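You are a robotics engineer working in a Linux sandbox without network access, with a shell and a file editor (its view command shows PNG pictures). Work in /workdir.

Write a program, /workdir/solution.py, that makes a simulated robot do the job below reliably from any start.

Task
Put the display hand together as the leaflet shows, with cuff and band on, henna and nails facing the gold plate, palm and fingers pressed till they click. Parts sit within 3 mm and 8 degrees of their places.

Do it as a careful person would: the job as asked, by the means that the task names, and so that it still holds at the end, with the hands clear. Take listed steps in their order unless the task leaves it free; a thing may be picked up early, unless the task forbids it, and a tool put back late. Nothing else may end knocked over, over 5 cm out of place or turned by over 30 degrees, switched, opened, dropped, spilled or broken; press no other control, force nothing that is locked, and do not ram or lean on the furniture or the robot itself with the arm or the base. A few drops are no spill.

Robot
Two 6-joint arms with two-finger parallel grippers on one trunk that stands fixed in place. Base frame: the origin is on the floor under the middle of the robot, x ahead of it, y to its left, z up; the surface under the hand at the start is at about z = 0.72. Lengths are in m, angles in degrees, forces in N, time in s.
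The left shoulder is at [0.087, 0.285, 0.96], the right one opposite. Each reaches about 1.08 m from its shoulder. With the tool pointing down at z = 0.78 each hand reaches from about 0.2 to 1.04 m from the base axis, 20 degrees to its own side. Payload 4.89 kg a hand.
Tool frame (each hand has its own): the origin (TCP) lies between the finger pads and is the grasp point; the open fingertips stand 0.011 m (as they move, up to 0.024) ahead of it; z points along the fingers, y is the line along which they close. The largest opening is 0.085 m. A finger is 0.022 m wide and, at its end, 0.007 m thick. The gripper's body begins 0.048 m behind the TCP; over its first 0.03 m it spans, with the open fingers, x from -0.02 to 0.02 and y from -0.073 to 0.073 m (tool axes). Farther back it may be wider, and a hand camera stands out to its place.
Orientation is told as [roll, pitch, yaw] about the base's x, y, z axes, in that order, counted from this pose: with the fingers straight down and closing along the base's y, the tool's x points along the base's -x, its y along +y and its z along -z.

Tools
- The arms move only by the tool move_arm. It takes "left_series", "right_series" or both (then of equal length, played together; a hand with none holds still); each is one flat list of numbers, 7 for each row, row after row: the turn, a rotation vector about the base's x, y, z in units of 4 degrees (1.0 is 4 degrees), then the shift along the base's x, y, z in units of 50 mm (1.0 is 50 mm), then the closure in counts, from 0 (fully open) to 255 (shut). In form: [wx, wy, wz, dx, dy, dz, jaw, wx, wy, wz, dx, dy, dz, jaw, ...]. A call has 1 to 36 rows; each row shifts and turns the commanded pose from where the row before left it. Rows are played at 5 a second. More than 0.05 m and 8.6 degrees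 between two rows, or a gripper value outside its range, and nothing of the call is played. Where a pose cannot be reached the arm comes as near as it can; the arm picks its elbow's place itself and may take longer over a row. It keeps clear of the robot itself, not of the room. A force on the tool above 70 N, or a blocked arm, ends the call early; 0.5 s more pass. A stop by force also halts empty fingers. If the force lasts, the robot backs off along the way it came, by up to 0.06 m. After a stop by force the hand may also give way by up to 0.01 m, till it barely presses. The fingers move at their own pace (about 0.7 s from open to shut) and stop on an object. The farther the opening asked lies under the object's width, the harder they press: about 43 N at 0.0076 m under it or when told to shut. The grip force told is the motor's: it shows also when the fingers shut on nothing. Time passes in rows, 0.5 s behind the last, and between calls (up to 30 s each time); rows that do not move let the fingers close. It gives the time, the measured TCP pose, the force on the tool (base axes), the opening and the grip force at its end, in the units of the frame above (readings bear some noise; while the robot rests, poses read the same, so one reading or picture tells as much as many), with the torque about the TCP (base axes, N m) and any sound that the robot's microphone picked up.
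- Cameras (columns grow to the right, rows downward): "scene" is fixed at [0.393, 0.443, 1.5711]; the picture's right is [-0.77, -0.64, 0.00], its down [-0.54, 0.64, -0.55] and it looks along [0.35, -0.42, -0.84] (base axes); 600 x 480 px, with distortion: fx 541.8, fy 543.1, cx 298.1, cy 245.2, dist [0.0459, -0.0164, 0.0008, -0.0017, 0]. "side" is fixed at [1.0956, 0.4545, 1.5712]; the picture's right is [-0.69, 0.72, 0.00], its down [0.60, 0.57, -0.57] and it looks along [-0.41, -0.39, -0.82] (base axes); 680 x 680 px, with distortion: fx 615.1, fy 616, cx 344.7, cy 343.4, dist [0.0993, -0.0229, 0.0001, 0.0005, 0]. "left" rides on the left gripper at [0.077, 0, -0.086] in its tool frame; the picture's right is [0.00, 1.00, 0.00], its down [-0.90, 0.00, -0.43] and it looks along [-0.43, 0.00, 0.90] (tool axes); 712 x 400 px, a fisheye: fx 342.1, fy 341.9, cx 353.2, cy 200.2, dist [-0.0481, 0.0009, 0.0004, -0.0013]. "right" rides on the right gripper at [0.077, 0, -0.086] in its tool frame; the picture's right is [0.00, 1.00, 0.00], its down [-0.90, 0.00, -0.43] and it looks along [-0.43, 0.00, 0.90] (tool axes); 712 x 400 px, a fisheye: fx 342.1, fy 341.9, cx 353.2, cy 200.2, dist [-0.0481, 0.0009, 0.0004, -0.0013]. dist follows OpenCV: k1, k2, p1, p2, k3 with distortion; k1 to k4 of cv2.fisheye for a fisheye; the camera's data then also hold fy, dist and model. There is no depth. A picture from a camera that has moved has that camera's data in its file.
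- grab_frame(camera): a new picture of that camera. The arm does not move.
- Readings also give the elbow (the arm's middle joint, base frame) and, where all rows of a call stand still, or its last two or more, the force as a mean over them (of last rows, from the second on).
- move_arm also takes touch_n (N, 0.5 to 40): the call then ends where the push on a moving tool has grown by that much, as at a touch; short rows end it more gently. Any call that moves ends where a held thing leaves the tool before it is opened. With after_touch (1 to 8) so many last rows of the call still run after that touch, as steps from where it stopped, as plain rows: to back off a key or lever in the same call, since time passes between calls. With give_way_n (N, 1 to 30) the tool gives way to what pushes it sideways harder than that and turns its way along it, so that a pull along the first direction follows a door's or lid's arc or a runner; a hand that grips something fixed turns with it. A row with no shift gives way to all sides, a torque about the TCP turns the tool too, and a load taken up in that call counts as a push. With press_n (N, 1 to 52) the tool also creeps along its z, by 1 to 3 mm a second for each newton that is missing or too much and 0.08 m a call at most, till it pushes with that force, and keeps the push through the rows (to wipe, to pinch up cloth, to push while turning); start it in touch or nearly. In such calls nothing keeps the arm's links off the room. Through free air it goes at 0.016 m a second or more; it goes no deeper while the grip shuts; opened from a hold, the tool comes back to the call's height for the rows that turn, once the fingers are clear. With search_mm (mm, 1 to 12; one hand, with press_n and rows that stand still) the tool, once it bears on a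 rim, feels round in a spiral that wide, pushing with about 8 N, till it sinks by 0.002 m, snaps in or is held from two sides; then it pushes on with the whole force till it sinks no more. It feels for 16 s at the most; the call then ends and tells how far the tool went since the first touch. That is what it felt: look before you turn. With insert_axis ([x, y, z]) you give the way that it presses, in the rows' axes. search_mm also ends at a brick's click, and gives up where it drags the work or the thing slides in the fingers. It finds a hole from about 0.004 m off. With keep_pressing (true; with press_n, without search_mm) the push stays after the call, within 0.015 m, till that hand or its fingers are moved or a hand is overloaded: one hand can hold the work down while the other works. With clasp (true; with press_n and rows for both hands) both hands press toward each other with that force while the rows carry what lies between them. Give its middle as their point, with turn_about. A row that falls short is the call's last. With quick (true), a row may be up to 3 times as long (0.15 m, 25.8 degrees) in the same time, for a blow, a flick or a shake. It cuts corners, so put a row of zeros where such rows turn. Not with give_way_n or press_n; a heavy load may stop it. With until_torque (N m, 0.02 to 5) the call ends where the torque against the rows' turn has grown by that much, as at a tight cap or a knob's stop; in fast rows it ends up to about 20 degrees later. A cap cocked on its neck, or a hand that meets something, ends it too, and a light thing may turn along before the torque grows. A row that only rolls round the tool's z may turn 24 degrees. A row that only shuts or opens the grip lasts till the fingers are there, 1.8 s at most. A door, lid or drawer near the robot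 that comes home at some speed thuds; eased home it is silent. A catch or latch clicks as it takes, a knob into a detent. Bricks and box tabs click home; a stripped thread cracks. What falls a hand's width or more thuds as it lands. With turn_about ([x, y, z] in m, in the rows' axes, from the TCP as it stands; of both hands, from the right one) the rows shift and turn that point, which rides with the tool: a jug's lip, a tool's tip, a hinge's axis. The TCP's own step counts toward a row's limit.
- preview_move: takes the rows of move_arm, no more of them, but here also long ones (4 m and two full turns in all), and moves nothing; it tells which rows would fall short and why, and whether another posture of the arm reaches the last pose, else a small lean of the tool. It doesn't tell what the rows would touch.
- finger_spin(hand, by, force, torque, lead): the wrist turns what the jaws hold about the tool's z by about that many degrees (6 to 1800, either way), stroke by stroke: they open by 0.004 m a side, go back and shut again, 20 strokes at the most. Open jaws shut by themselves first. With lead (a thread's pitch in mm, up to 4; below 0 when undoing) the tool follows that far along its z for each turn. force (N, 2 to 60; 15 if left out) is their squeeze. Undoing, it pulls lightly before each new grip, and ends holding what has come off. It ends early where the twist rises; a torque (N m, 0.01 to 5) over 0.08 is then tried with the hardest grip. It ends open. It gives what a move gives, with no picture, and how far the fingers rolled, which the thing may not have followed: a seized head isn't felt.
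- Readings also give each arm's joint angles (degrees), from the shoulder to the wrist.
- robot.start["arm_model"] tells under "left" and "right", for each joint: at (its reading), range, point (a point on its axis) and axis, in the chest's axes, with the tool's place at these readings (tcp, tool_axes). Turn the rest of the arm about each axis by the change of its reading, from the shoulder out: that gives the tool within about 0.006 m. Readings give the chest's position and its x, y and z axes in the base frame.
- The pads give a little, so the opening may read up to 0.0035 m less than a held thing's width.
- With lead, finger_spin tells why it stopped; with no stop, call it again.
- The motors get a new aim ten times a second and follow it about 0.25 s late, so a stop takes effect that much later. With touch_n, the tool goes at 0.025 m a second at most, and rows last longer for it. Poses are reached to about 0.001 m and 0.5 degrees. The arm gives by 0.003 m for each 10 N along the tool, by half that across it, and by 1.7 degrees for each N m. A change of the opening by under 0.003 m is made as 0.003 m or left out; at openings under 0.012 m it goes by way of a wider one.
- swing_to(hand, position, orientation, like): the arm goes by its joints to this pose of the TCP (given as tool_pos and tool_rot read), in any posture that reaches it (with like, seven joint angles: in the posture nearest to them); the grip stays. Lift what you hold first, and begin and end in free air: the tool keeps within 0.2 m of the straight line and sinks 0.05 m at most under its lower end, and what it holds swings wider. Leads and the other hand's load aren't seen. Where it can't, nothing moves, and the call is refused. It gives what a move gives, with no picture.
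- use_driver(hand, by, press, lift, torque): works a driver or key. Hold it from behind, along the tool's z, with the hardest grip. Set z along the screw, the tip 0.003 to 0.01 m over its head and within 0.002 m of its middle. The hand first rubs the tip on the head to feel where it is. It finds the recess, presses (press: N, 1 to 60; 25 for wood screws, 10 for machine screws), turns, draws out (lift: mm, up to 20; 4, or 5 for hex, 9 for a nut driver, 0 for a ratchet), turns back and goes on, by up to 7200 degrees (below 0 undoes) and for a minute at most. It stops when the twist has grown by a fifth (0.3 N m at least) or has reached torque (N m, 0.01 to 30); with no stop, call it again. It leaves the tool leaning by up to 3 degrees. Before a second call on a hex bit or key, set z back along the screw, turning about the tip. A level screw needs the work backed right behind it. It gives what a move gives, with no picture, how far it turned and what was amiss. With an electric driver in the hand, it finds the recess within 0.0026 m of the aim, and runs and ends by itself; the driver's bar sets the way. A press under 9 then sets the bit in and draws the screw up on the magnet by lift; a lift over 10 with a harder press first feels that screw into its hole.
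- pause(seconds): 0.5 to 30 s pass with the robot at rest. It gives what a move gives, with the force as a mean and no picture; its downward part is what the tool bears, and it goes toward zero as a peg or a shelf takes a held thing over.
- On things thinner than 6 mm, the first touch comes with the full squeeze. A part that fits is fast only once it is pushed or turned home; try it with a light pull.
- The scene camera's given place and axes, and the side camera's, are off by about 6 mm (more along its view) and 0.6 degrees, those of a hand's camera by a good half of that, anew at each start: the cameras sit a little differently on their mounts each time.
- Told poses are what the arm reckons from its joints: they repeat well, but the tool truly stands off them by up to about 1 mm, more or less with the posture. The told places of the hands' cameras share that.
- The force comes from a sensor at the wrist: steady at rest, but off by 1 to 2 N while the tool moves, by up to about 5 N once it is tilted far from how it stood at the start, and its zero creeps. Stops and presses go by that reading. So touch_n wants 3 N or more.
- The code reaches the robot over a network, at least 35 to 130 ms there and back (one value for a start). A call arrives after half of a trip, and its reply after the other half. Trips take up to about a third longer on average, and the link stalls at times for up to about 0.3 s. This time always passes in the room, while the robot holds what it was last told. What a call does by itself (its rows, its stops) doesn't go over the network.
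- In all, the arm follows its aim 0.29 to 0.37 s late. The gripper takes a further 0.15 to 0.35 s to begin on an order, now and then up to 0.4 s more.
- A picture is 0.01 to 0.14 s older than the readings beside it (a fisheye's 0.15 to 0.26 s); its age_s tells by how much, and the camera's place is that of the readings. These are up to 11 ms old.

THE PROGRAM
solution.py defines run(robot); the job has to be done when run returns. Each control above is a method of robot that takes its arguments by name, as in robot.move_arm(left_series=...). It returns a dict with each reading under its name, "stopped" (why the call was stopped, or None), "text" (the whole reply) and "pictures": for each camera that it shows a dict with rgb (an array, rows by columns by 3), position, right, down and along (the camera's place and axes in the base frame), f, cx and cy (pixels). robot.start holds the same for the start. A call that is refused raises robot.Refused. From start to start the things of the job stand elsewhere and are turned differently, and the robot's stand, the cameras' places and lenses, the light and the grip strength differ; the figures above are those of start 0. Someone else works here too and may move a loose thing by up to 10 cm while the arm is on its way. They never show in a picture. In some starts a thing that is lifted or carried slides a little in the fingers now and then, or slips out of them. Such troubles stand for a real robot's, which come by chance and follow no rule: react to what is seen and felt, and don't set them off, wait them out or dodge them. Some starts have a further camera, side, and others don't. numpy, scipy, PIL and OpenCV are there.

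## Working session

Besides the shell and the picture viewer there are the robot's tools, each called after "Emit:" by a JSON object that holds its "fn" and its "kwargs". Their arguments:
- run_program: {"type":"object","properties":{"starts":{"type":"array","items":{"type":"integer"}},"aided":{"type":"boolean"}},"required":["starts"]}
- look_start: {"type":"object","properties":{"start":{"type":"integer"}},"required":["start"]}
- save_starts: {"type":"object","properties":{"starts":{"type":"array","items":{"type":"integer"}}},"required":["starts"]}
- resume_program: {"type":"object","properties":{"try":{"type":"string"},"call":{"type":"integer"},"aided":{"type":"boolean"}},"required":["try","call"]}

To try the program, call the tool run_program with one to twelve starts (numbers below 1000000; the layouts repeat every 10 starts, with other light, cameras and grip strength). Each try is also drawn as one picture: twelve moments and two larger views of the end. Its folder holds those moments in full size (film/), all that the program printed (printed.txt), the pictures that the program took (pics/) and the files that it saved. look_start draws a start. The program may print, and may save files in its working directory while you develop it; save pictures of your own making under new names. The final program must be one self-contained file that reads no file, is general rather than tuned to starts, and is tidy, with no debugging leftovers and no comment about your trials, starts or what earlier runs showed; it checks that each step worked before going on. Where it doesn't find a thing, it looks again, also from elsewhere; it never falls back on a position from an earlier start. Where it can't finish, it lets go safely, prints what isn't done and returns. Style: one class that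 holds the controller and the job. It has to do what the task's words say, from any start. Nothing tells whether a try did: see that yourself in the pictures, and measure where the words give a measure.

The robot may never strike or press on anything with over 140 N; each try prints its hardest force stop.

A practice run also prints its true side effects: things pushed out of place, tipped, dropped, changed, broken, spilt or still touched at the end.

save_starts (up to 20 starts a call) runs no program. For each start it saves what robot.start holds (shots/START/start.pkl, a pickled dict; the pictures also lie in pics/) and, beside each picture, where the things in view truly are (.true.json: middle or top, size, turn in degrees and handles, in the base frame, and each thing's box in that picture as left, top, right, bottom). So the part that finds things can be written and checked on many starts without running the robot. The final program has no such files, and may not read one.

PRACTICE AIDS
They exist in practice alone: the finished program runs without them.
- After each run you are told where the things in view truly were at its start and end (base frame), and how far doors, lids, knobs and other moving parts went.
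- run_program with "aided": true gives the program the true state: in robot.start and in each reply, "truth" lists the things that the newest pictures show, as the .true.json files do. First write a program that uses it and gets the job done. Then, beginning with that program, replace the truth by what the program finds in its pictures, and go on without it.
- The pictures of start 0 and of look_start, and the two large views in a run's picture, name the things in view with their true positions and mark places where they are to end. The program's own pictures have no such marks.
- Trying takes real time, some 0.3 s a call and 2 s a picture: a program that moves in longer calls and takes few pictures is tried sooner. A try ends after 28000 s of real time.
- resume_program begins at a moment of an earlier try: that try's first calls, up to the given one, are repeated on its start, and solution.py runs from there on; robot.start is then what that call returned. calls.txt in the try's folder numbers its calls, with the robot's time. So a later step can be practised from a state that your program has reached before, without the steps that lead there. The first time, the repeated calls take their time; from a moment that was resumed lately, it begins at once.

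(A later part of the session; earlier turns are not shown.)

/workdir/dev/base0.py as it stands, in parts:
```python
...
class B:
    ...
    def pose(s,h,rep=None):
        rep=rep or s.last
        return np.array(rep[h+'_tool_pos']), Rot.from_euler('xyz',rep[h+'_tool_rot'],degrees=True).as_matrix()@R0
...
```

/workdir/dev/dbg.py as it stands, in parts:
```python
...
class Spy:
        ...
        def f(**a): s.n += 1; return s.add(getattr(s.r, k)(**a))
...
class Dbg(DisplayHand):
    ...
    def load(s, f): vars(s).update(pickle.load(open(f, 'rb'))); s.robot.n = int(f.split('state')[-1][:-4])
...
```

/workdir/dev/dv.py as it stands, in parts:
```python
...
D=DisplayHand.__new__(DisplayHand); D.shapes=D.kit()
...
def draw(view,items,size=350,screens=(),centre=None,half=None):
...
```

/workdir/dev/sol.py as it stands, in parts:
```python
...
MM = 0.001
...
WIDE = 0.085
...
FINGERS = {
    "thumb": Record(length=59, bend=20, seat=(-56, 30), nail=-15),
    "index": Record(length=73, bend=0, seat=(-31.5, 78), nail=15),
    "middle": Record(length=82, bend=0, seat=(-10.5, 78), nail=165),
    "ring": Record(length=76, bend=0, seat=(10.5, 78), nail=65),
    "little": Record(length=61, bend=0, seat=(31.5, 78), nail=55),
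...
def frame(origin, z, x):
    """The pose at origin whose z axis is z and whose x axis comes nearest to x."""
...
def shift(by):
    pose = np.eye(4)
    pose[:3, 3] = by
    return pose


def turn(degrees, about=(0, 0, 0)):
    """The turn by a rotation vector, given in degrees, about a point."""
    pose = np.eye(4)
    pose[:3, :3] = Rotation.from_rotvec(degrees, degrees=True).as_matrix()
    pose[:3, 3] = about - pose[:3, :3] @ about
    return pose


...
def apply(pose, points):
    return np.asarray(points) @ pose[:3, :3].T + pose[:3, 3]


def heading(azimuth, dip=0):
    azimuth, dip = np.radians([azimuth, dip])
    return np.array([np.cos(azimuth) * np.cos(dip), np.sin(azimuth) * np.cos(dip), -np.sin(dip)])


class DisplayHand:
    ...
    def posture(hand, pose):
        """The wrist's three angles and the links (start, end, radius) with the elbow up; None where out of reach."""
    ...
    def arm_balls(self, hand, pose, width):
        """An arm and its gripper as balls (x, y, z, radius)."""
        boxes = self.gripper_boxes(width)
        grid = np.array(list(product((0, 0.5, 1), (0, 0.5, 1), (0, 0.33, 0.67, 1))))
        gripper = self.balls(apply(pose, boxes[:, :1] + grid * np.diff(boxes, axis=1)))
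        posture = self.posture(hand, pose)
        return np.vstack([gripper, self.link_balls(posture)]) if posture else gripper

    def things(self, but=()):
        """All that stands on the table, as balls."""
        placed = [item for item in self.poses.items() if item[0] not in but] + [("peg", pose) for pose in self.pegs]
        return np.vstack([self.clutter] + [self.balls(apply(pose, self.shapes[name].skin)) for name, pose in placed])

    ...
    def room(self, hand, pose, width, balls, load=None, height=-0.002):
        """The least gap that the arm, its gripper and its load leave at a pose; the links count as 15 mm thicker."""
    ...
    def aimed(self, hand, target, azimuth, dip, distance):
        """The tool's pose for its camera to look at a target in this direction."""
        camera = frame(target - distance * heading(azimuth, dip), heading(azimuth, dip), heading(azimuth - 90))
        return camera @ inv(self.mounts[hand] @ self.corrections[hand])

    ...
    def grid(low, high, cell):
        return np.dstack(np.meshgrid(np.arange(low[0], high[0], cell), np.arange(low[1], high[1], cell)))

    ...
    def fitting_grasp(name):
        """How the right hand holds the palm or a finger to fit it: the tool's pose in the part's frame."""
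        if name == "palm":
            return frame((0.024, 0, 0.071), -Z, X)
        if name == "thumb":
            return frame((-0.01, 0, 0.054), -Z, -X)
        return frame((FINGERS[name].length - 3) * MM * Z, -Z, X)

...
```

```bash
cd /workdir && grep -v push runs/019_start1/log.txt | cut -c1-170 | awk '/register/{printf "   reg %s %s %s %s %s %s;", $5,$6,$7,$8,$9,$10; next} {print}' | head -120
```

```text
291 f41 STATE
291 f41 MOUNT thumb 526.7
299 f43 confirm thumb err[ 1.3 -0.1 -0.1] yaw -85.2/-85 tilt 92.0/89 0.8648
302 f45 confirm thumb err[1.3 0.  0.4] yaw -85.0/-85 tilt 91.8/89 0.84
309 f45 hold thumb 0.0175 [-0.4  0.1  1.3]
320 f46 handover thumb err[ 0.7  0.6 -1.4] yaw -51.9/-40 tilt 33.6/30 0.5558 [ 0.34  0.51 -0.09]
320 f46 nail thumb 0.4103 8.705
324 f47 nail thumb 0.559 -0.03078
331 f47 hold thumb 0.0145 [ 0.5 -0.9 -1.3]
   reg [-0.1 0.84 0.16] 0.6477  ;   reg [-0.62 -0.04 0.58] 0.3806  ;349 f50 align thumb err[ 0.2 -0.5 -1.8] yaw -165.1/-151 tilt 1.6/4 0.6466 [-0.94 -1.08 -0.56] [-1.22 -1.01 -0.38]
   reg [-0.11 0.8 0.15] 0.6438  ;   reg [-0.63 0.06 0.33] 0.3662  ;357 f53 align thumb err[-0.1 -0.3 -1.8] yaw -163.4/-150 tilt 1.5/6 0.5949 [ 0.25  1.3  -0.52] [1.5  0.08 1.35]
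   reg [-0.13 0.82 0.17] 0.6491  ;   reg [-0.84 -0.08 0.48] 0.3694  ;365 f56 align thumb err[-0.1 -0.4 -1. ] yaw -164.9/-152 tilt 0.8/4 0.6089 [ 0.57 -0.69 -0.73] [-0.54 -0.64 -0.17]
   reg [-0.11 0.76 0.14] 0.6513  ;   reg [-0.7 0.17 0.39] 0.3547  ;373 f59 align thumb err[ 0.1 -0.8 -1.2] yaw -163.3/-151 tilt 0.5/5 0.5962 [-0.55  0.34  0.09] [0.5  0.15 1.45]
   reg [-0.09 0.77 0.13] 0.6428  ;   reg [-0.71 0.02 0.54] 0.3928  ;381 f62 align thumb err[-0.4 -0.5 -1.3] yaw -166.4/-153 tilt 0.3/5 0.603 [ 0.05 -0.58  0.01] [-0.31 -0.1  -1.69]
391 f62 lowered thumb 9.673 [ 0.4 -0.5  0.2] stopped in row 6 (right hand): the force on the tool changed by as much as was asked; the 
   reg [-0.07 0.84 0.14] 0.6428  ;   reg [-0.8 0.03 0.45] 0.3623  ;400 f65 align thumb err[-0.3 -0.1 -1.5] yaw -166.5/-152 tilt 0.5/5 0.5992 [ 0.28  0.92 -0.24] [-0.14 -0.49 -1.72]
   reg [-0.08 0.93 0.16] 0.645  ;   reg [-0.54 0.09 0.48] 0.3787  ;408 f68 align thumb err[-0.1 -0.6 -1.3] yaw -164.5/-150 tilt 0.5/6 0.6113 [0.27 0.14 0.08] [-0.5   0.15  0.25]
418 f68 lowered thumb 11.02 [ 0.5 -1.6  0.5] stopped in row 6 (right hand): the force on the tool changed by as much as was asked; the 
   reg [-0.11 0.87 0.14] 0.641  ;   reg [-0.62 -0.09 0.36] 0.3846  ;427 f71 align thumb err[-0.2 -0.1 -1.5] yaw -165.7/-150 tilt 0.6/6 0.6013 [-0.66  1.24  0.81] [ 0.59  0.24 -0.94]
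   reg [-0.07 0.85 0.16] 0.638  ;   reg [-0.72 0.24 0.48] 0.3488  ;435 f74 align thumb err[-0.2 -0.6 -1.7] yaw -165.0/-149 tilt 0.3/5 0.6207 [-0.47  0.22 -0.38] [-0.31  0.03 -0.21]
445 f74 lowered thumb 9.896 [-0.2 -1.5  0.8] stopped in row 7 (right hand): the force on the tool changed by as much as was asked; the 
   reg [-0.07 0.87 0.08] 0.6347  ;   reg [-0.7 0.08 0.52] 0.3786  ;454 f77 align thumb err[-0.4 -0.9 -1.1] yaw -162.2/-149 tilt 0.8/5 0.6413 [0.45 0.22 0.23] [0.62 0.54 2.52]
   reg [-0.04 0.88 0.09] 0.637  ;   reg [-0.9 0.12 0.62] 0.4137  ;462 f80 align thumb err[-0.3 -0.4 -1. ] yaw -165.4/-152 tilt 0.7/5 0.6264 [-0.08 -0.74  0.3 ] [-0.69 -0.21 -0.63]
472 f80 lowered thumb 10.35 [ 0.8 -1.8  0.8] stopped in row 6 (right hand): the force on the tool changed by as much as was asked; the 
   reg [-0.06 0.9 0.1 ] 0.6361 ;   reg [-0.66 0.19 0.3 ] 0.3777 ;481 f83 align thumb err[ 0.1  0.2 -1.5] yaw -166.5/-152 tilt 0.9/5 0.6186 [-0.81  0.93 -0.16] [ 0.7   0.49 -1.77]
   reg [-0.07 0.88 0.08] 0.6384  ;   reg [-0.53 0.36 0.43] 0.3722  ;489 f86 align thumb err[-0.4 -0.6 -1.8] yaw -166.8/-150 tilt 0.7/5 0.605 [ 0.09 -0.49 -0.45] [-0.58 -0.36 -2.03]
   reg [-0.06 0.89 0.1 ] 0.635 ;   reg [-0.76 0.19 0.51] 0.3224  ;497 f89 align thumb err[ 0.1 -0.6 -1.6] yaw -162.9/-148 tilt 0.5/6 0.6174 [-0.65 -0.33 -0.21] [0.38 0.37 1.84]
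   reg [-0.07 0.91 0.1 ] 0.6426 ;   reg [-0.72 0.03 0.48] 0.3571  ;505 f92 align thumb err[-0.4 -0.6 -1.6] yaw -161.7/-150 tilt 1.2/5 0.6067 [ 0.93  0.01 -0.26] [1.13 0.36 3.04]
   reg [-0.09 0.85 0.06] 0.6418  ;   reg [-0.75 0.29 0.54] 0.3907  ;513 f95 align thumb err[-0.5 -0.5 -1.3] yaw -163.1/-152 tilt 0.7/4 0.5881 [ 0.18 -0.08 -0.05] [ 0.54 -0.49  1.71]
523 f95 lowered thumb 10.38 [ 0.5 -0.8  0.5] stopped in row 6 (right hand): the force on the tool changed by as much as was asked; the 
   reg [-0.09 0.83 0.04] 0.6393  ;   reg [-0.84 0.12 0.41] 0.3517  ;532 f98 align thumb err[-0.7 -0.8 -1.1] yaw -163.1/-154 tilt 0.2/4 0.6323 [-0.21 -0.14  0.25] [ 0.16 -0.12  1.66]
   reg [-0.06 0.89 0.09] 0.6461  ;   reg [-0.8 0.24 0.31] 0.3472  ;540 f101 align thumb err[ 0.2 -1.2 -1.3] yaw -162.8/-155 tilt 0.3/4 0.6226 [-0.26 -0.79 -0.04] [-0.28 -0.21  1.98]
   reg [-0.05 0.91 0.1 ] 0.6252 ;   reg [-0.92 0.17 0.1 ] 0.3737 ;548 f104 align thumb err[-0.  -0.3 -1.5] yaw -163.3/-157 tilt 0.5/4 0.5985 [-0.4   0.43 -0.26] [ 0.39 -0.35  1.47]
   reg [-0.04 0.87 0.08] 0.6371  ;   reg [-0.86 0.25 0.22] 0.4069  ;556 f107 align thumb err[-0.6 -0.4 -1.9] yaw -165.3/-159 tilt 0.4/4 0.5841 [ 0.98  0.18 -0.62] [-0.32 -0.31 -0.59]
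   reg [-0.06 0.89 0.09] 0.6278  ;   reg [-0.83 0.15 0.32] 0.3931  ;564 f110 align thumb err[-0.4 -0.6 -1.9] yaw -163.1/-158 tilt 2.2/4 0.603 [-0.5   0.82  0.5 ] [1.86 1.17 1.67]
574 f110 lowered thumb 3.162 [-1.  -0.2  1. ] None
   reg [-0.14 0.6 -0.52] 0.718  ;   reg [-1.2 0.28 0.16] 0.2981  ;584 f113 nails [np.float64(2.8), np.float64(2.8)]
584 f113 seated thumb err[-0.4 -0.6 -1.3] yaw -161.9/-158 tilt 2.1/0 0.5381 0.8796 [ 0.52 -0.79  0.99] [-1.91 -0.76  2.85]
586 f113 hold thumb 0.0152 [-0.4 -0.3  0.8]
608 f113 pressed thumb True True
   reg [ 3.75 1.21 -0.3 ] 0.6396;   reg [ 3.02 0.54 -0.53] 0.2944 ;614 f116 nails [np.float64(-0.3), np.float64(-0.3)]
614 f116 seated thumb err[-4.2 -0.9 -1.6] yaw -165.0/-163 tilt 1.3/0 0.5318 0.8803 [ 0.4  -0.53 -0.3 ] [-1.22 -0.48 -0.26]
615 f116 STATE
615 f116 MOUNT index 926.1
622 f118 confirm index err[-0.2  0.1  0.6] yaw -72.8/28 tilt 92.1/92 0.8397
625 f120 confirm index err[ 0.  -0.   0.8] yaw -21.5/28 tilt 92.6/92 0.8215
632 f120 hold index 0.0175 [0.  0.6 1. ]
642 f121 handover index err[ 0.8 -0.4 -0.2] yaw 149.8/121 tilt 34.4/35 0.623 [ 2.24 -0.47 -0.1 ]
642 f121 nail index 0.6677 -9
646 f122 nail index 0.6655 3
653 f122 hold index 0.0145 [-0.5 -0.9  0.7]
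   reg [3.69 1.43 0.32] 0.6083  ;   reg [4.47 0.27 0.16] 0.5781  ;670 f125 align index err[-3.6 -0.3 -0.5] yaw -164.5/177 tilt 0.9/0 0.6662 [-4.13 -0.03 -2.31] [-0.62  0.62  0.23]
   reg [3.65 1.44 0.34] 0.6098  ;   reg [4.68 0.2 0.22] 0.5993  ;678 f128 align index err[-4.   0.3 -1.1] yaw -164.6/177 tilt 0.3/1 0.6789 [-0.16  0.25  0.14] [0.34 0.01 0.14]
688 f128 lowered index 2.832 [-0.2 -0.1  0.4] None
   reg [ 3.6 0.74 -0.49] 0.5876 ;   reg [ 0.11 -0.97 0.91] 0.5335 ;698 f131 nails [np.float64(-7.5), np.float64(-46.5)]
698 f131 seated index err[-3.7 -0.3 -0.9] yaw -172.8/180 tilt 1.0/0 0.5519 0.8605 [ 0.26 -1.27  1.29] [-1.01 -0.25 -8.  ]
700 f131 hold index 0.0149 [ 0.  -1.1  0.3]
   reg [ 3.57 0.77 -0.45] 0.5963 ;   reg [ 0.2 -0.98 0.48] 0.5108 ;707 f134 nails [np.float64(-4.0), np.float64(-42.5)]
707 f134 seated index err[-4.1 -1.1 -0.9] yaw -168.8/-173 tilt 1.1/0 0.533 0.8452 [-0.11 -1.04  1.29] [-1.05 -0.25 -4.  ]
709 f134 hold index 0.0149 [ 0.  -0.2  0.6]
   reg [ 3.57 0.74 -0.52] 0.572 ;   reg [4.47 0.03 0.17] 0.5987  ;716 f137 nails [np.float64(-1.0), np.float64(15.5)]
716 f137 seated index err[-4.3  0.2 -0.6] yaw -160.8/-170 tilt 0.6/0 0.7033 0.8665 [-0.53 -0.44  1.57] [-0.58  0.08  4.  ]
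718 f137 hold index 0.0149 [ 0.7 -1.3  0.7]
   reg [ 3.56 0.74 -0.5 ] 0.5756;   reg [4.3 0.21 0.21] 0.5868  ;725 f140 nails [np.float64(-3.5), np.float64(12.0)]
725 f140 seated index err[-4.  -0.7 -0.6] yaw -166.3/-175 tilt 0.6/0 0.6866 0.8696 [-0.15 -0.4   1.56] [-0.64 -0.02 -1.5 ]
727 f140 hold index 0.0149 [ 0.1 -0.5  0.6]
747 f140 pressed index True True
   reg [ 3.74 1.43 -0.49] 0.6148 ;   reg [ 0.15 -0.01 0.7 ] 0.4989;753 f143 nails [np.float64(-5.5), np.float64(-45.5)]
753 f143 seated index err[-4.  -1.1 -1.2] yaw -172.3/-176 tilt 1.0/0 0.5641 0.8512 [-0.04 -1.04  0.02] [-1.   -0.23 -7.5 ]
754 f143 STATE
754 f143 MOUNT middle 1122
761 f145 confirm middle err[-0.1 -0.7 -0.4] yaw 99.0/100 tilt 0.3/0 0.5828
764 f147 confirm middle err[ 0.1 -0.6  0.1] yaw 103.0/100 tilt 0.4/0 0.6662
771 f147 hold middle 0.0145 [ 0.  -0.6  0.2]
   reg [ 4.13 1.5 -0.17] 0.6015 ;   reg [0.64 0.04 0.19] 0.4396  ;786 f150 align middle err[-1.9  0.2 -1. ] yaw -164.9/-173 tilt 4.8/1 0.3581 [-4.91 -1.93 -0.23] [-1.89  4.41 -0.16]
   reg [ 4.13 1.45 -0.18] 0.6021 ;   reg [1.01 0.06 0.39] 0.4711  ;794 f153 align middle err[-1.4  0.3 -0.4] yaw -164.9/-173 tilt 0.7/5 0.3763 [ 0.24 -0.61  0.29] [-0.17 -0.69 -0.14]
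804 f153 lowered middle 3.393 [ 0.2 -0.9  0.7] None
   reg [ 4.31 1.07 -1.6 ] 0.4888;   reg [ 0.45 -0.09 0.63] 0.5195 ;814 f156 nails [np.float64(-9.0), np.float64(-46.0)]
814 f156 seated middle err[-4.  -1.6  0.1] yaw -174.3/-176 tilt 0.7/0 0.5337 0.8669 [ 0.19 -0.97  1.73] [-0.7  -0.21 -9.5 ]
816 f156 hold middle 0.0149 [0.6 0.  0. ]
   reg [ 4.3 1.08 -1.47] 0.5024 ;   reg [ 0.81 -0.09 0.28] 0.5123 ;823 f159 nails [np.float64(-2.0), np.float64(-36.5)]
823 f159 seated middle err[-4.1 -1.2  0. ] yaw -167.8/-167 tilt 0.5/0 0.5299 0.8766 [ 0.07 -0.38  1.69] [-0.47 -0.14 -3.  ]
825 f159 hold middle 0.0149 [ 0.5 -1.   0.5]
   reg [ 4.28 1.1 -1.49] 0.5195 ;   reg [ 0.4 -0.24 0.23] 0.514 ;832 f162 nails [np.float64(1.0), np.float64(-37.0)]
832 f162 seated middle err[-4.3 -1.2  0.1] yaw -166.3/-165 tilt 0.4/0 0.5378 0.8661 [-0.16 -0.33  1.73] [-0.41 -0.   -1.5 ]
834 f162 hold middle 0.0149 [-0.3 -0.5  0.8]
849 f162 pressed middle True True
   reg [ 5.07 1.77 -1.41] 0.517 ;   reg [1.15 0.59 0.37] 0.496  ;855 f165 nails [np.float64(1.5), np.float64(-38.5)]
855 f165 seated middle err[-5.2 -2.4 -0.2] yaw -164.3/-164 tilt 0.4/0 0.5478 0.8555 [ 0.03 -0.45  0.5 ] [-0.38 -0.09  0.5 ]
856 f165 STATE
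856 f165 MOUNT ring 1262
864 f167 confirm ring err[-0.9 -0.2  0.5] yaw 4.3/20 tilt 92.7/92 0.7793
867 f169 confirm ring err[-0.6 -0.2  0.3] yaw -22.2/20 tilt 92.4/92 0.7698
874 f169 hold ring 0.0149 [-0.1  0.8  1. ]
878 f169 set_down ring [0.81 0.34 0.07]
885 f171 confirm ring err[ 0.2 -0.6  0.2] yaw 177.5/-169 tilt 92.4/92 0.9118
888 f173 confirm ring err[ 0.3 -0.7  0.4] yaw 178.8/-169 tilt 91.9/92 0.8821
895 f173 hold ring 0.0175 [-0.7  0.8  0.5]
905 f174 handover ring err[-0.1  1.  -1.8] yaw -5.4/-22 tilt 35.1/35 0.6808 [-0.5  -0.31 -1.24]
905 f174 nail ring 0.7827 -9.5
909 f175 nail ring 0.7569 4
916 f175 hold ring 0.0145 [ 0.6 -2.1 -1.4]
   reg [-0.74 0.52 0.15] 0.2797  ;   reg [1.66 0.63 0.83] 0.3069  ;933 f178 align ring err[ 0.1 -0.4 -1.6] yaw -164.5/-176 tilt 1.9/1 0.5855 [-0.35 -0.45 -0.99] [ 0.42 -1.84  0.26]
   reg [-0.72 0.58 -0.06] 0.2741  ;   reg [1.78 0.74 0.44] 0.2899  ;941 f181 align ring err[ 0.   0.3 -1.2] yaw -164.4/-176 tilt 0.5/1 0.5948 [-0.84 -0.23  0.39] [-0.34  0.37  0.36]
951 f181 lowered ring 11.67 [ 0.2 -0.2  1.2] stopped in row 6 (right hand): the force on the tool changed by as much as was asked; the 
   reg [-0.78 0.72 0.1 ] 0.2843 ;   reg [1.76 0.99 0.66] 0.2913  ;960 f184 align ring err[ 0.  -0.4 -1.7] yaw -164.4/-176 tilt 0.1/1 0.5822 [-0.66  0.21 -0.1 ] [-0.07  0.09  0.36]
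970 f184 lowered ring 11.6 [ 0.6 -0.4  1. ] stopped in row 6 (right hand): the force on the tool changed by as much as was asked; the 
   reg [-0.74 0.7 0.16] 0.265  ;   reg [2.02 0.66 0.54] 0.2977  ;979 f187 align ring err[ 0.   0.3 -1.6] yaw -165.0/-177 tilt 0.1/1 0.5923 [-0.35 -0.03  0.06] [-0.07  0.07 -0.24]
989 f187 lowered ring 11.34 [ 0.5 -0.2  1.6] stopped in row 6 (right hand): the force on the tool changed by as much as was asked; the 
   reg [-0.76 0.69 0.02] 0.2772  ;   reg [1.69 0.7 0.58] 0.2844  ;998 f190 align ring err[ 0.2 -0.4 -0.8] yaw -165.1/-177 tilt 0.2/1 0.5786 [ 0.17  0.15 -0.19] [-0.18  0.16 -0.35]
1008 f190 lowered ring 11.61 [0.5 0.6 1.3] stopped in row 7 (right hand): the force on the tool changed by as much as was asked; the 
   reg [-0.77 0.77 0.05] 0.2811  ;   reg [1.89 0.84 0.23] 0.2998  ;1017 f193 align ring err[ 0.2 -0.7 -1.2] yaw -164.8/-177 tilt 0.4/1 0.5631 [-0.65  0.29  0.46] [-0.02  0.36 -0.05]
1027 f193 lowered ring 11.76 [-0.5 -0.2  0.8] stopped in row 6 (right hand): the force on the tool changed by as much as was asked; the 
   reg [-0.81 0.78 0.05] 0.2741  ;   reg [1.64 0.61 0.65] 0.2955  ;1036 f196 align ring err[-0.5  0.4 -1.5] yaw -164.8/-177 tilt 0.6/1 0.5877 [-0.07  0.14  0.11] [ 0.61 -0.09 -0.06]
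1046 f196 lowered ring 11.6 [0.3 0.1 1.2] stopped in row 6 (right hand): the force on the tool changed by as much as was asked; the 
```

View /workdir/runs/019_start1/film.png

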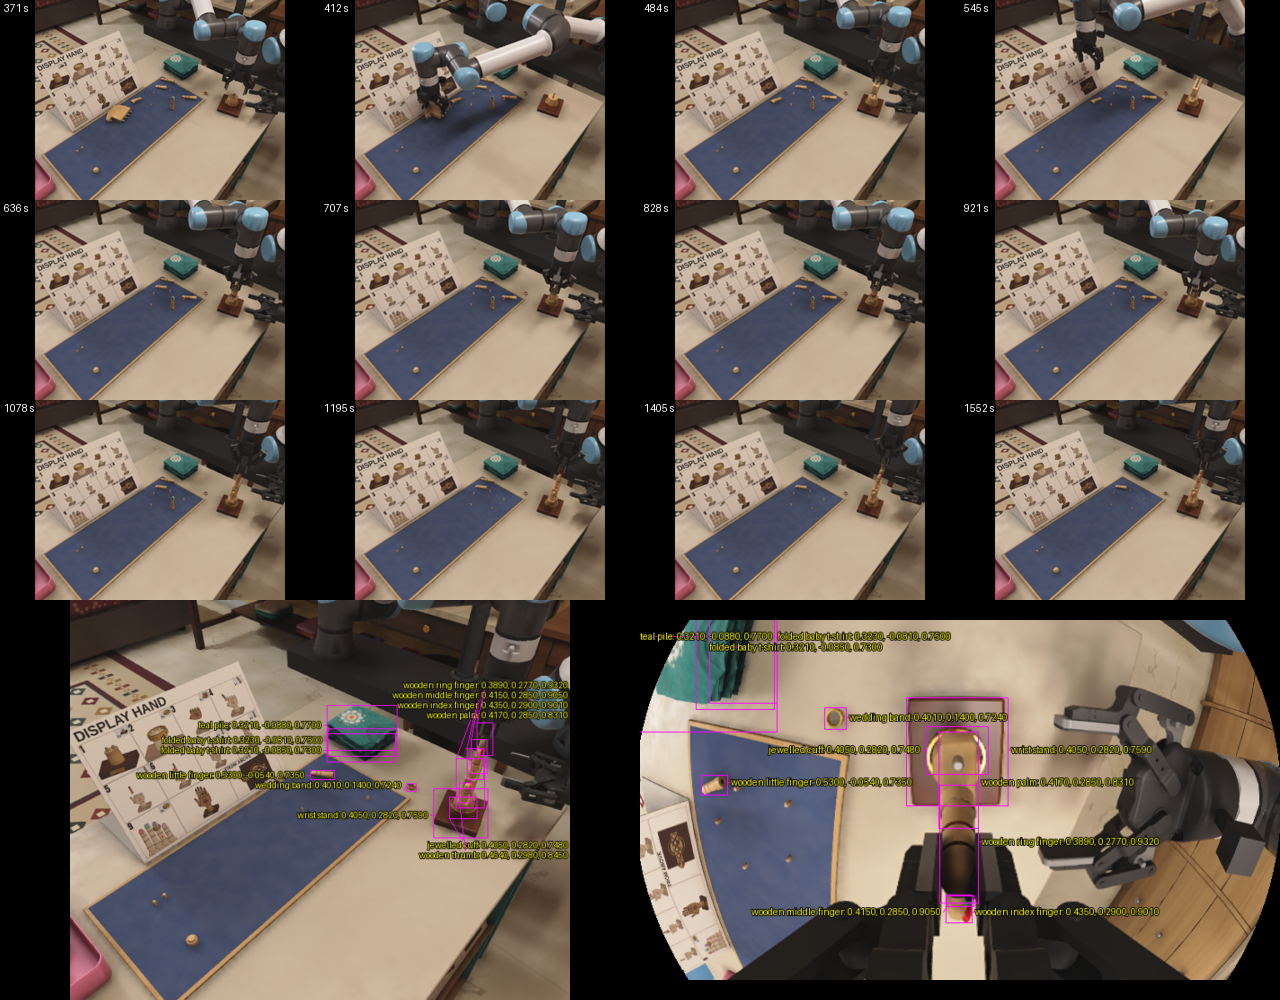

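```bash
cd /workdir/dev && cat >> dv.py <<'EOF'
def getfit(run,i):
    n,g,V,a,k,r,T,P=pickle.load(open(glob.glob(f'/workdir/runs/{run}*/fit{i}.pkl')[0],'rb'))
    for v in V: v.image=v.image.astype(np.float32)
    return Record(name=n,guess=g,views=V,a=a,k=k,pose=r[0],share=r[1],truth=T,poses=P)
def show(ims,n=3,f='a'): cv2.imwrite(f'/workdir/w/{f}.png',grid(ims,n))
EOF
python - <<'EOF'
from dv import *
ims=[]
for i in (56,116):
    F=getfit('019',i)
    for v in F.views: ims.append(draw(v,[(D.shapes[F.name],F.pose),(D.shapes['palm'],F.poses['palm'])],650))
show(ims,2)
EOF
```

```text
(no output)
```

View /workdir/w/a.png

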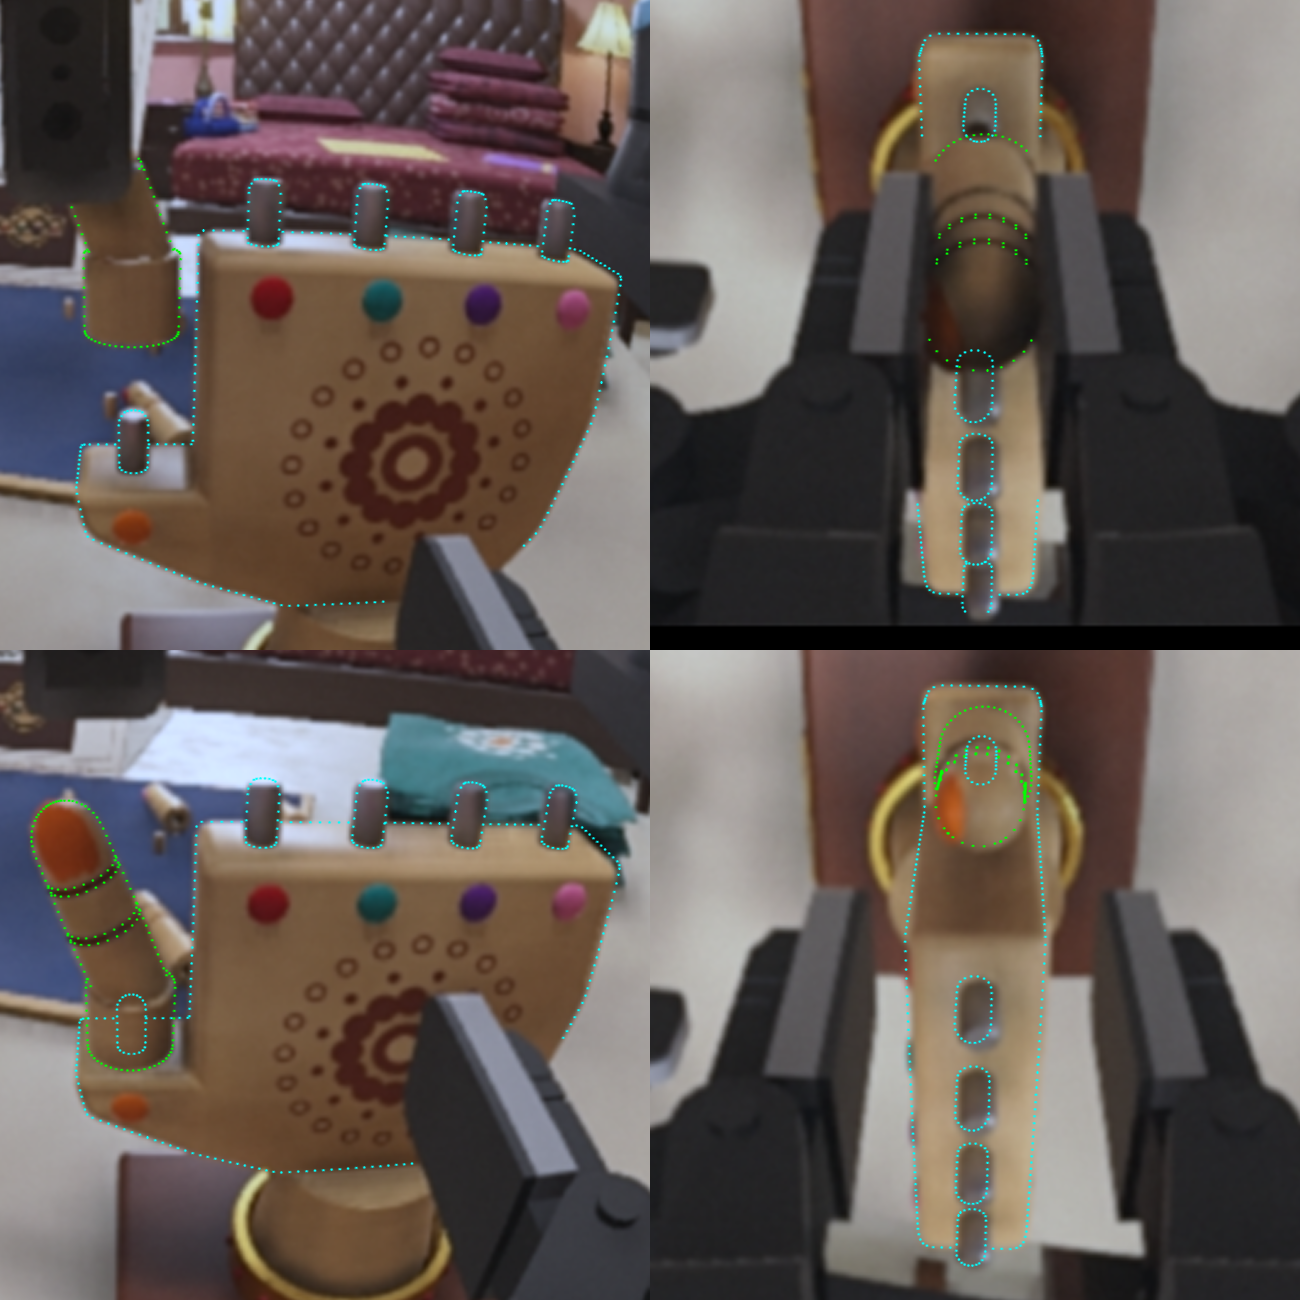

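```bash
cd /workdir/dev && python - <<'EOF'
from dv import *
ims=[]
for i,k in ((131,0),(143,0),(156,0),(165,0),(121,0),(121,1),(122,0),(175,0),(174,0),(46,0),(46,1),(47,0),(131,1),(165,1),(147,1),(116,0)):
    F=getfit('019',i); v=F.views[k]; f=FINGERS[F.name]
    c=apply(F.pose@turn(-f.bend*Y,.016*Z),(f.length-9)*MM*Z); dist=norm(c-v.pose[:3,3])
    im=draw(v,[(D.shapes[F.name],F.pose)],320,centre=c,half=.016/dist*342); cv2.putText(im,f'{i} {dist:.3f}',(3,14),0,.5,(255,255,255)); ims.append(im)
show(ims,4)
EOF
```

```text
Traceback (most recent call last):
  File "<stdin>", line 4, in <module>
IndexError: list index out of range
```

View /workdir/w/a.png

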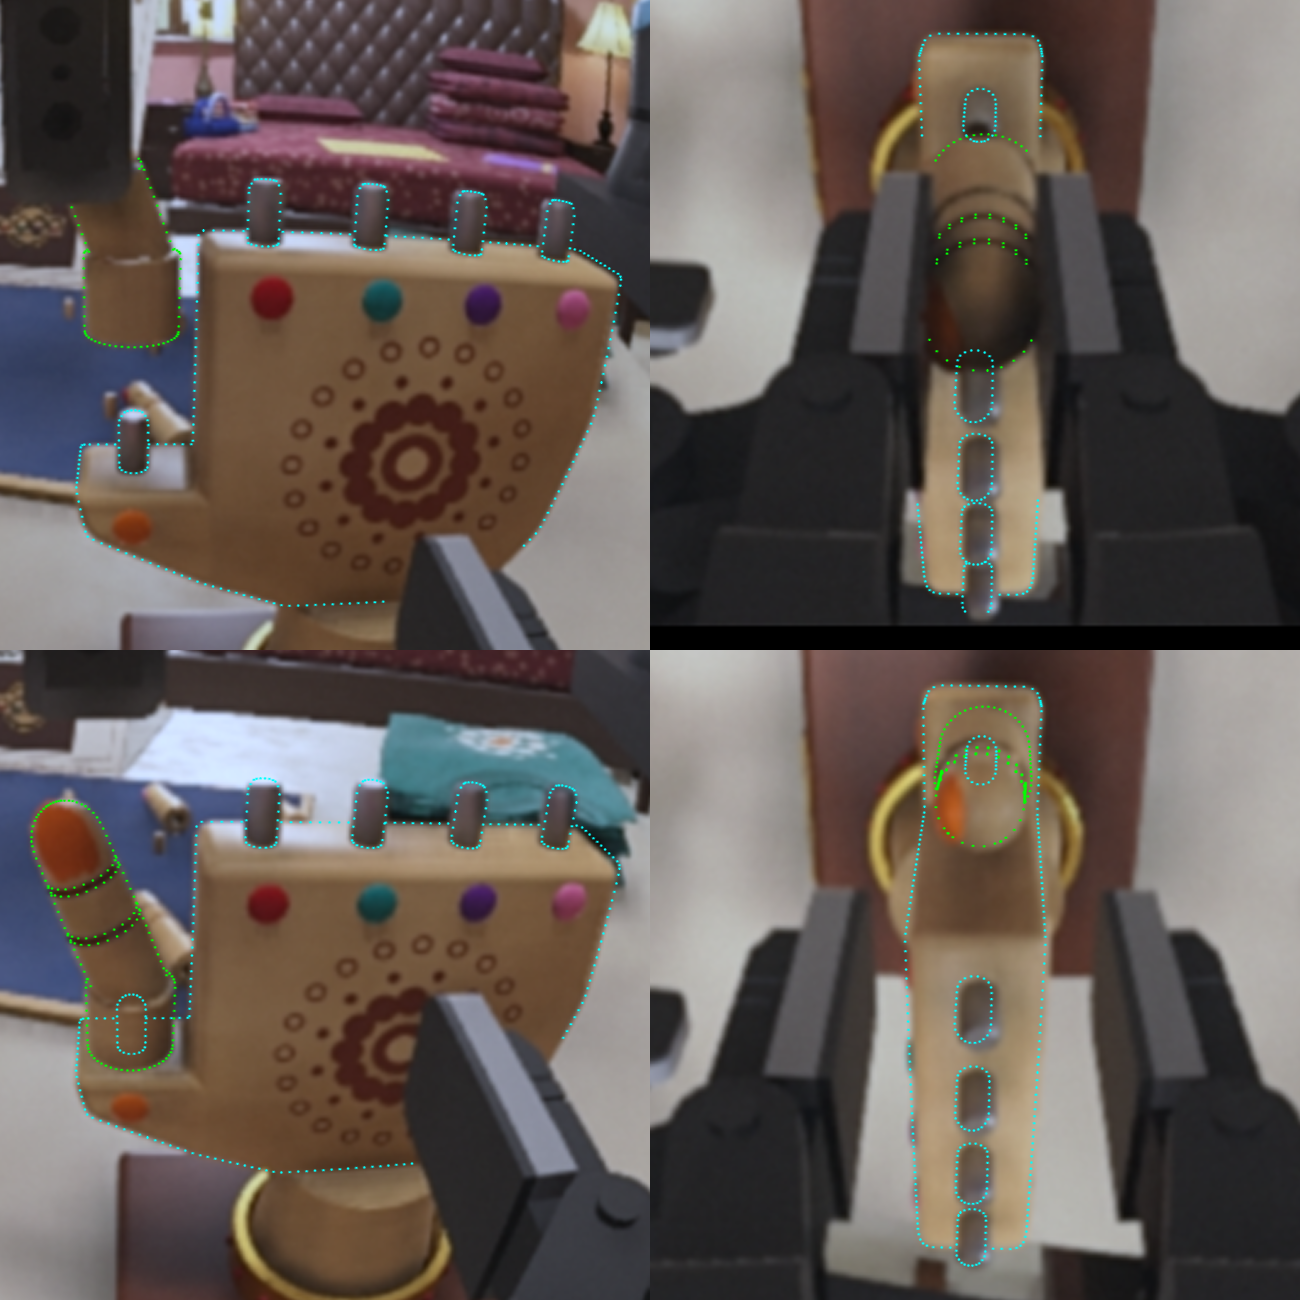

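```bash
cd /workdir/dev && python - <<'EOF'
from dv import *
ims=[]
for i,k in ((131,0),(143,0),(156,0),(165,0),(116,0),(121,0),(121,1),(122,0),(175,0),(174,0),(46,0),(46,1),(47,0),(131,1),(146,1)):
    F=getfit('019',i); v=F.views[k]; f=FINGERS[F.name]
    c=apply(F.pose@turn(-f.bend*Y,.016*Z),(f.length-9)*MM*Z); dist=norm(c-v.pose[:3,3])
    im=draw(v,[(D.shapes[F.name],F.pose)],260,centre=c,half=.016/dist*342); cv2.putText(im,f'{i} {dist:.3f}',(3,14),0,.5,(255,255,255)); ims.append(im)
show(ims,5,'b')
EOF
```

```text
(no output)
```

View /workdir/w/b.png

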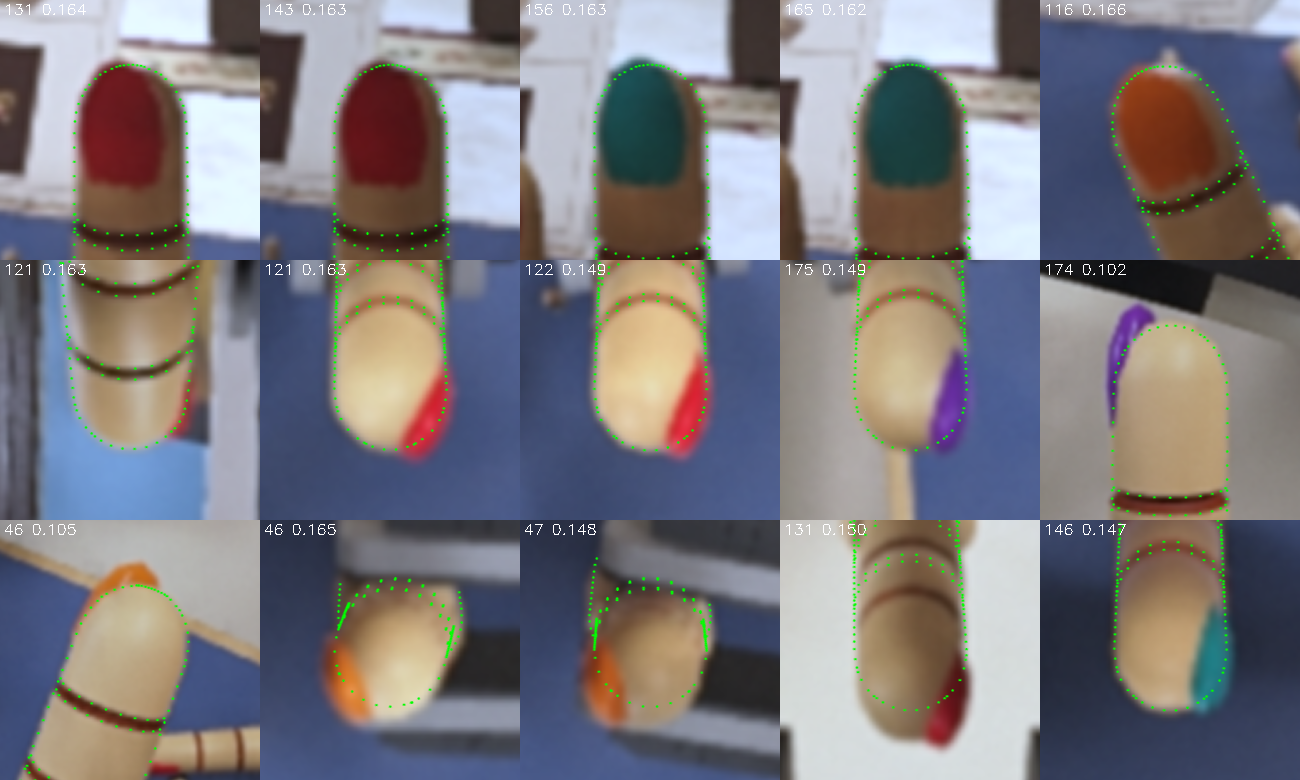

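```bash
cd /workdir && grep push runs/019_start1/log.txt | awk '{printf "%s:%s/%s/%s ", $1,$4,$5,$6}' | sed 's/\/None//g'; cd dev; cat > t9.py <<'EOF'
from dv import *
d,S,T=pickle.load(open('/tmp/sv1.pkl','rb'))
vars(d).update(pickle.load(open('/workdir/runs/019_start1/state856.pkl','rb')))
P0=dict(d.poses)
for bench,yaw in (((.4,.28),180),((.4,.28),195),((.4,.28),165),((.45,.26),180),((.5,.26),180),((.5,.26),195)):
  M=shift((*bench,.72))@turn(yaw*Z)@inv(P0['stand'])
  for n in ('stand','cuff','palm','thumb','index','middle'): d.poses[n]=M@P0[n]
  for n in ('thumb','little'):
    seat=d.seat(n)[1]; R=shift(.03*Z)@seat@d.fitting_grasp(n)
    balls=np.vstack([d.things(),d.arm_balls('right',R,.015)]); top=seat[:3,3]+.02*Z
    print(bench,yaw,n,d.posture('right',R).wrist.round())
    for dip,dist in ((15,.15),(25,.15),(25,.17)):
        print('   ',dip,dist,[int(max(-99,d.room('left',d.aimed('left',top,yaw+90+a,dip,dist),WIDE,balls,None,.02)/MM)) for a in range(-60,61,15)])
EOF
python t9.py
```

```text
589:0.8/0.8 590:3.8/0.9 591:6/1 592:9.4/1.2 593:11/1.3 594:14.5/1.5 595:15.3/2 596:16.9/3/snap 730:1.8/0.1 731:5/0.2 732:7.3/0.3 733:9.1/0.3 734:12.9/0.4 735:15.6/0.4 736:18/0.7 737:18.6/2/snap 837:4.1/0.1 838:5.8/0.2 839:7.6/0.3 840:11.1/0.4 841:11.5/1.2/snap (0.4, 0.28) 180 thumb [   0.   90. -130.]
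    15 0.15 [-54, -9, -7, -7, -7, -7, -7, -7, -99]
    25 0.15 [-45, 0, 42, 36, 27, 13, 0, -99, -99]
    25 0.17 [-45, 3, 50, 50, 45, 31, 13, -99, -99]
(0.4, 0.28) 180 little [ 0. 90. 56.]
    15 0.15 [-55, -26, -10, 4, 16, 29, -99, -99, -99]
    25 0.15 [-50, -16, -3, 6, 16, 25, -99, -99, -99]
    25 0.17 [-49, -14, -2, 8, 18, 28, -99, -99, -99]
(0.4, 0.28) 195 thumb [   0.   90. -144.]
    15 0.15 [-17, -7, -7, -7, -7, -7, -7, -99, -99]
    25 0.15 [-6, 38, 42, 36, 27, 13, -99, -99, -99]
    25 0.17 [-4, 42, 50, 50, 45, 31, -99, -99, -99]
(0.4, 0.28) 195 little [ 0. 90. 41.]
    15 0.15 [-17, -3, -3, 9, 24, -99, -99, -99, -99]
    25 0.15 [-12, -3, 0, 14, 28, -99, -99, -99, -99]
    25 0.17 [-10, 5, 17, 33, 38, -99, -99, -99, -99]
(0.4, 0.28) 165 thumb [   0.   90. -115.]
    15 0.15 [-89, -46, -7, -7, -7, -7, -7, -7, -99]
    25 0.15 [-79, -37, 8, 36, 27, 13, 0, -3, -99]
    25 0.17 [-81, -36, 12, 50, 45, 31, 13, -3, -99]
(0.4, 0.28) 165 little [ 0. 90. 71.]
    15 0.15 [-95, -59, -38, -25, -11, 2, 14, 18, -99]
    25 0.15 [-90, -54, -20, -10, -2, 5, 13, -99, -99]
    25 0.17 [-91, -53, -19, -10, -1, 6, 15, -99, -99]
(0.45, 0.26) 180 thumb [   0.   90. -133.]
    15 0.15 [-36, -7, -7, -7, -7, -7, -7, -99, -99]
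    25 0.15 [-29, 11, 42, 36, 27, 13, -99, -99, -99]
    25 0.17 [-29, 13, 50, 50, 45, 31, 13, -99, -99]
(0.45, 0.26) 180 little [ 0. 90. 52.]
    15 0.15 [-48, -7, -3, 9, 24, 34, 40, -99, -99]
    25 0.15 [-45, -3, 0, 14, 28, 38, 43, -99, -99]
    25 0.17 [-43, 1, 17, 33, 48, 50, 41, -99, -99]
(0.5, 0.26) 180 thumb [   0.   90. -136.]
    15 0.15 [-26, -7, -7, -7, -7, -7, -99, -99, -99]
    25 0.15 [-13, 23, 42, 36, 27, 13, -99, -99, -99]
    25 0.17 [-17, 25, 50, 50, 45, 31, -99, -99, -99]
(0.5, 0.26) 180 little [ 0. 90. 49.]
    15 0.15 [-46, -9, -3, 9, 24, 34, 40, -99, -99]
    25 0.15 [-39, -3, 0, 14, 28, 38, 43, -99, -99]
    25 0.17 [-39, 2, 17, 33, 48, 50, 50, -99, -99]
(0.5, 0.26) 195 thumb [   0.   90. -150.]
    15 0.15 [-7, -7, -7, -7, -7, -99, -99, -99, -99]
    25 0.15 [15, 44, 42, 36, 27, -99, -99, -99, -99]
    25 0.17 [16, 50, 50, 50, 45, -99, -99, -99, -99]
(0.5, 0.26) 195 little [ 0. 90. 34.]
    15 0.15 [-9, -3, -3, 9, 24, 34, -99, -99, -99]
    25 0.15 [-9, -3, 0, 14, 28, 38, -99, -99, -99]
    25 0.17 [2, 5, 17, 33, 48, 50, -99, -99, -99]
```

```bash
cd /workdir/dev; cat > t9.py <<'EOF'
from dv import *
d,S,T=pickle.load(open('/tmp/sv1.pkl','rb'))
vars(d).update(pickle.load(open('/workdir/runs/019_start1/state856.pkl','rb')))
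P0=dict(d.poses)
def aimed(target, azimuth, dip, distance,pitch):
    camera = frame(target - distance * heading(azimuth, dip), heading(azimuth, dip+pitch), heading(azimuth - 90))
    return camera @ inv(d.mounts['left'] @ d.corrections['left'])
for bench,yaw in (((.42,.28),180),((.46,.27),180),((.5,.27),180),((.55,.27),180)):
  M=shift((*bench,.72))@turn(yaw*Z)@inv(P0['stand'])
  for n in ('stand','cuff','palm','thumb','index','middle'): d.poses[n]=M@P0[n]
  for n in ('thumb','little'):
    seat=d.seat(n)[1]; R=shift(.03*Z)@seat@d.fitting_grasp(n)
    balls=np.vstack([d.things(),d.arm_balls('right',R,.015)]); top=seat[:3,3]+.02*Z
    print(bench,yaw,n,d.posture('right',R).wrist.round(), d.posture('right',shift(.1*Z)@R) is not None)
    for dip,dist,pitch in ((12,.14,18),(20,.13,18),(20,.15,18)):
        print('   ',dip,dist,[int(max(-99,d.room('left',aimed(top,yaw+90+a,dip,dist,pitch),WIDE,balls,None,.02)/MM)) for a in range(-50,51,10)])
EOF
python t9.py
```

```text
(0.42, 0.28) 180 thumb [   0.   90. -131.] True
    12 0.14 [-99, -99, -99, -99, -99, -99, -99, -99, -99, -99, -99]
    20 0.13 [-1, 27, 42, 41, 32, 23, 14, 4, -2, -99, -99]
    20 0.15 [-2, 29, 50, 50, 50, 43, 33, 24, 15, -99, -99]
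(0.42, 0.28) 180 little [ 0. 90. 55.] True
    12 0.14 [-24, -2, 3, 14, 22, 29, 35, 42, -99, -99, -99]
    20 0.13 [-15, -2, 0, 10, 20, 30, 35, 39, -99, -99, -99]
    20 0.15 [-15, 5, 15, 21, 27, 32, 36, 41, -99, -99, -99]
(0.46, 0.27) 180 thumb [   0.   90. -133.] True
    12 0.14 [-99, -99, -99, -99, -99, -99, -99, -99, -99, -99, -99]
    20 0.13 [7, 35, 42, 41, 32, 23, 14, 4, -2, -99, -99]
    20 0.15 [6, 36, 50, 50, 50, 43, 33, 24, 15, -99, -99]
(0.46, 0.27) 180 little [ 0. 90. 52.] True
    12 0.14 [-22, -2, 3, 14, 25, 35, 42, 47, 48, -99, -99]
    20 0.13 [-10, -2, 0, 10, 20, 30, 37, 43, -99, -99, -99]
    20 0.15 [-10, 5, 15, 27, 39, 49, 50, 50, -99, -99, -99]
(0.5, 0.27) 180 thumb [   0.   90. -135.] True
    12 0.14 [-99, -99, -99, -99, -99, -99, -99, -99, -99, -99, -99]
    20 0.13 [18, 42, 42, 41, 32, 23, 14, 4, -99, -99, -25]
    20 0.15 [17, 45, 50, 50, 50, 43, 33, 24, 15, -99, -99]
(0.5, 0.27) 180 little [ 0. 90. 50.] True
    12 0.14 [-18, -2, 3, 14, 25, 35, 42, 47, 48, -99, -99]
    20 0.13 [-6, -2, 0, 10, 20, 30, 37, 43, 45, -99, -99]
    20 0.15 [-7, 5, 15, 27, 39, 49, 50, 50, 50, -99, -99]
(0.55, 0.27) 180 thumb [   0.   90. -138.] False
    12 0.14 [-99, -99, -99, -99, -99, -99, -99, -99, -99, -99, -99]
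    20 0.13 [34, 42, 42, 41, 32, 23, 14, 4, -99, -99, -40]
    20 0.15 [34, 50, 50, 50, 50, 43, 33, 24, -99, -99, -25]
(0.55, 0.27) 180 little [ 0. 90. 47.] True
    12 0.14 [-7, -2, 3, 14, 25, 35, 42, 47, -99, -99, -99]
    20 0.13 [-4, -2, 0, 10, 20, 30, 37, 43, 45, -99, -99]
    20 0.15 [-3, 5, 15, 27, 39, 49, 50, 50, 50, -99, -99]
```

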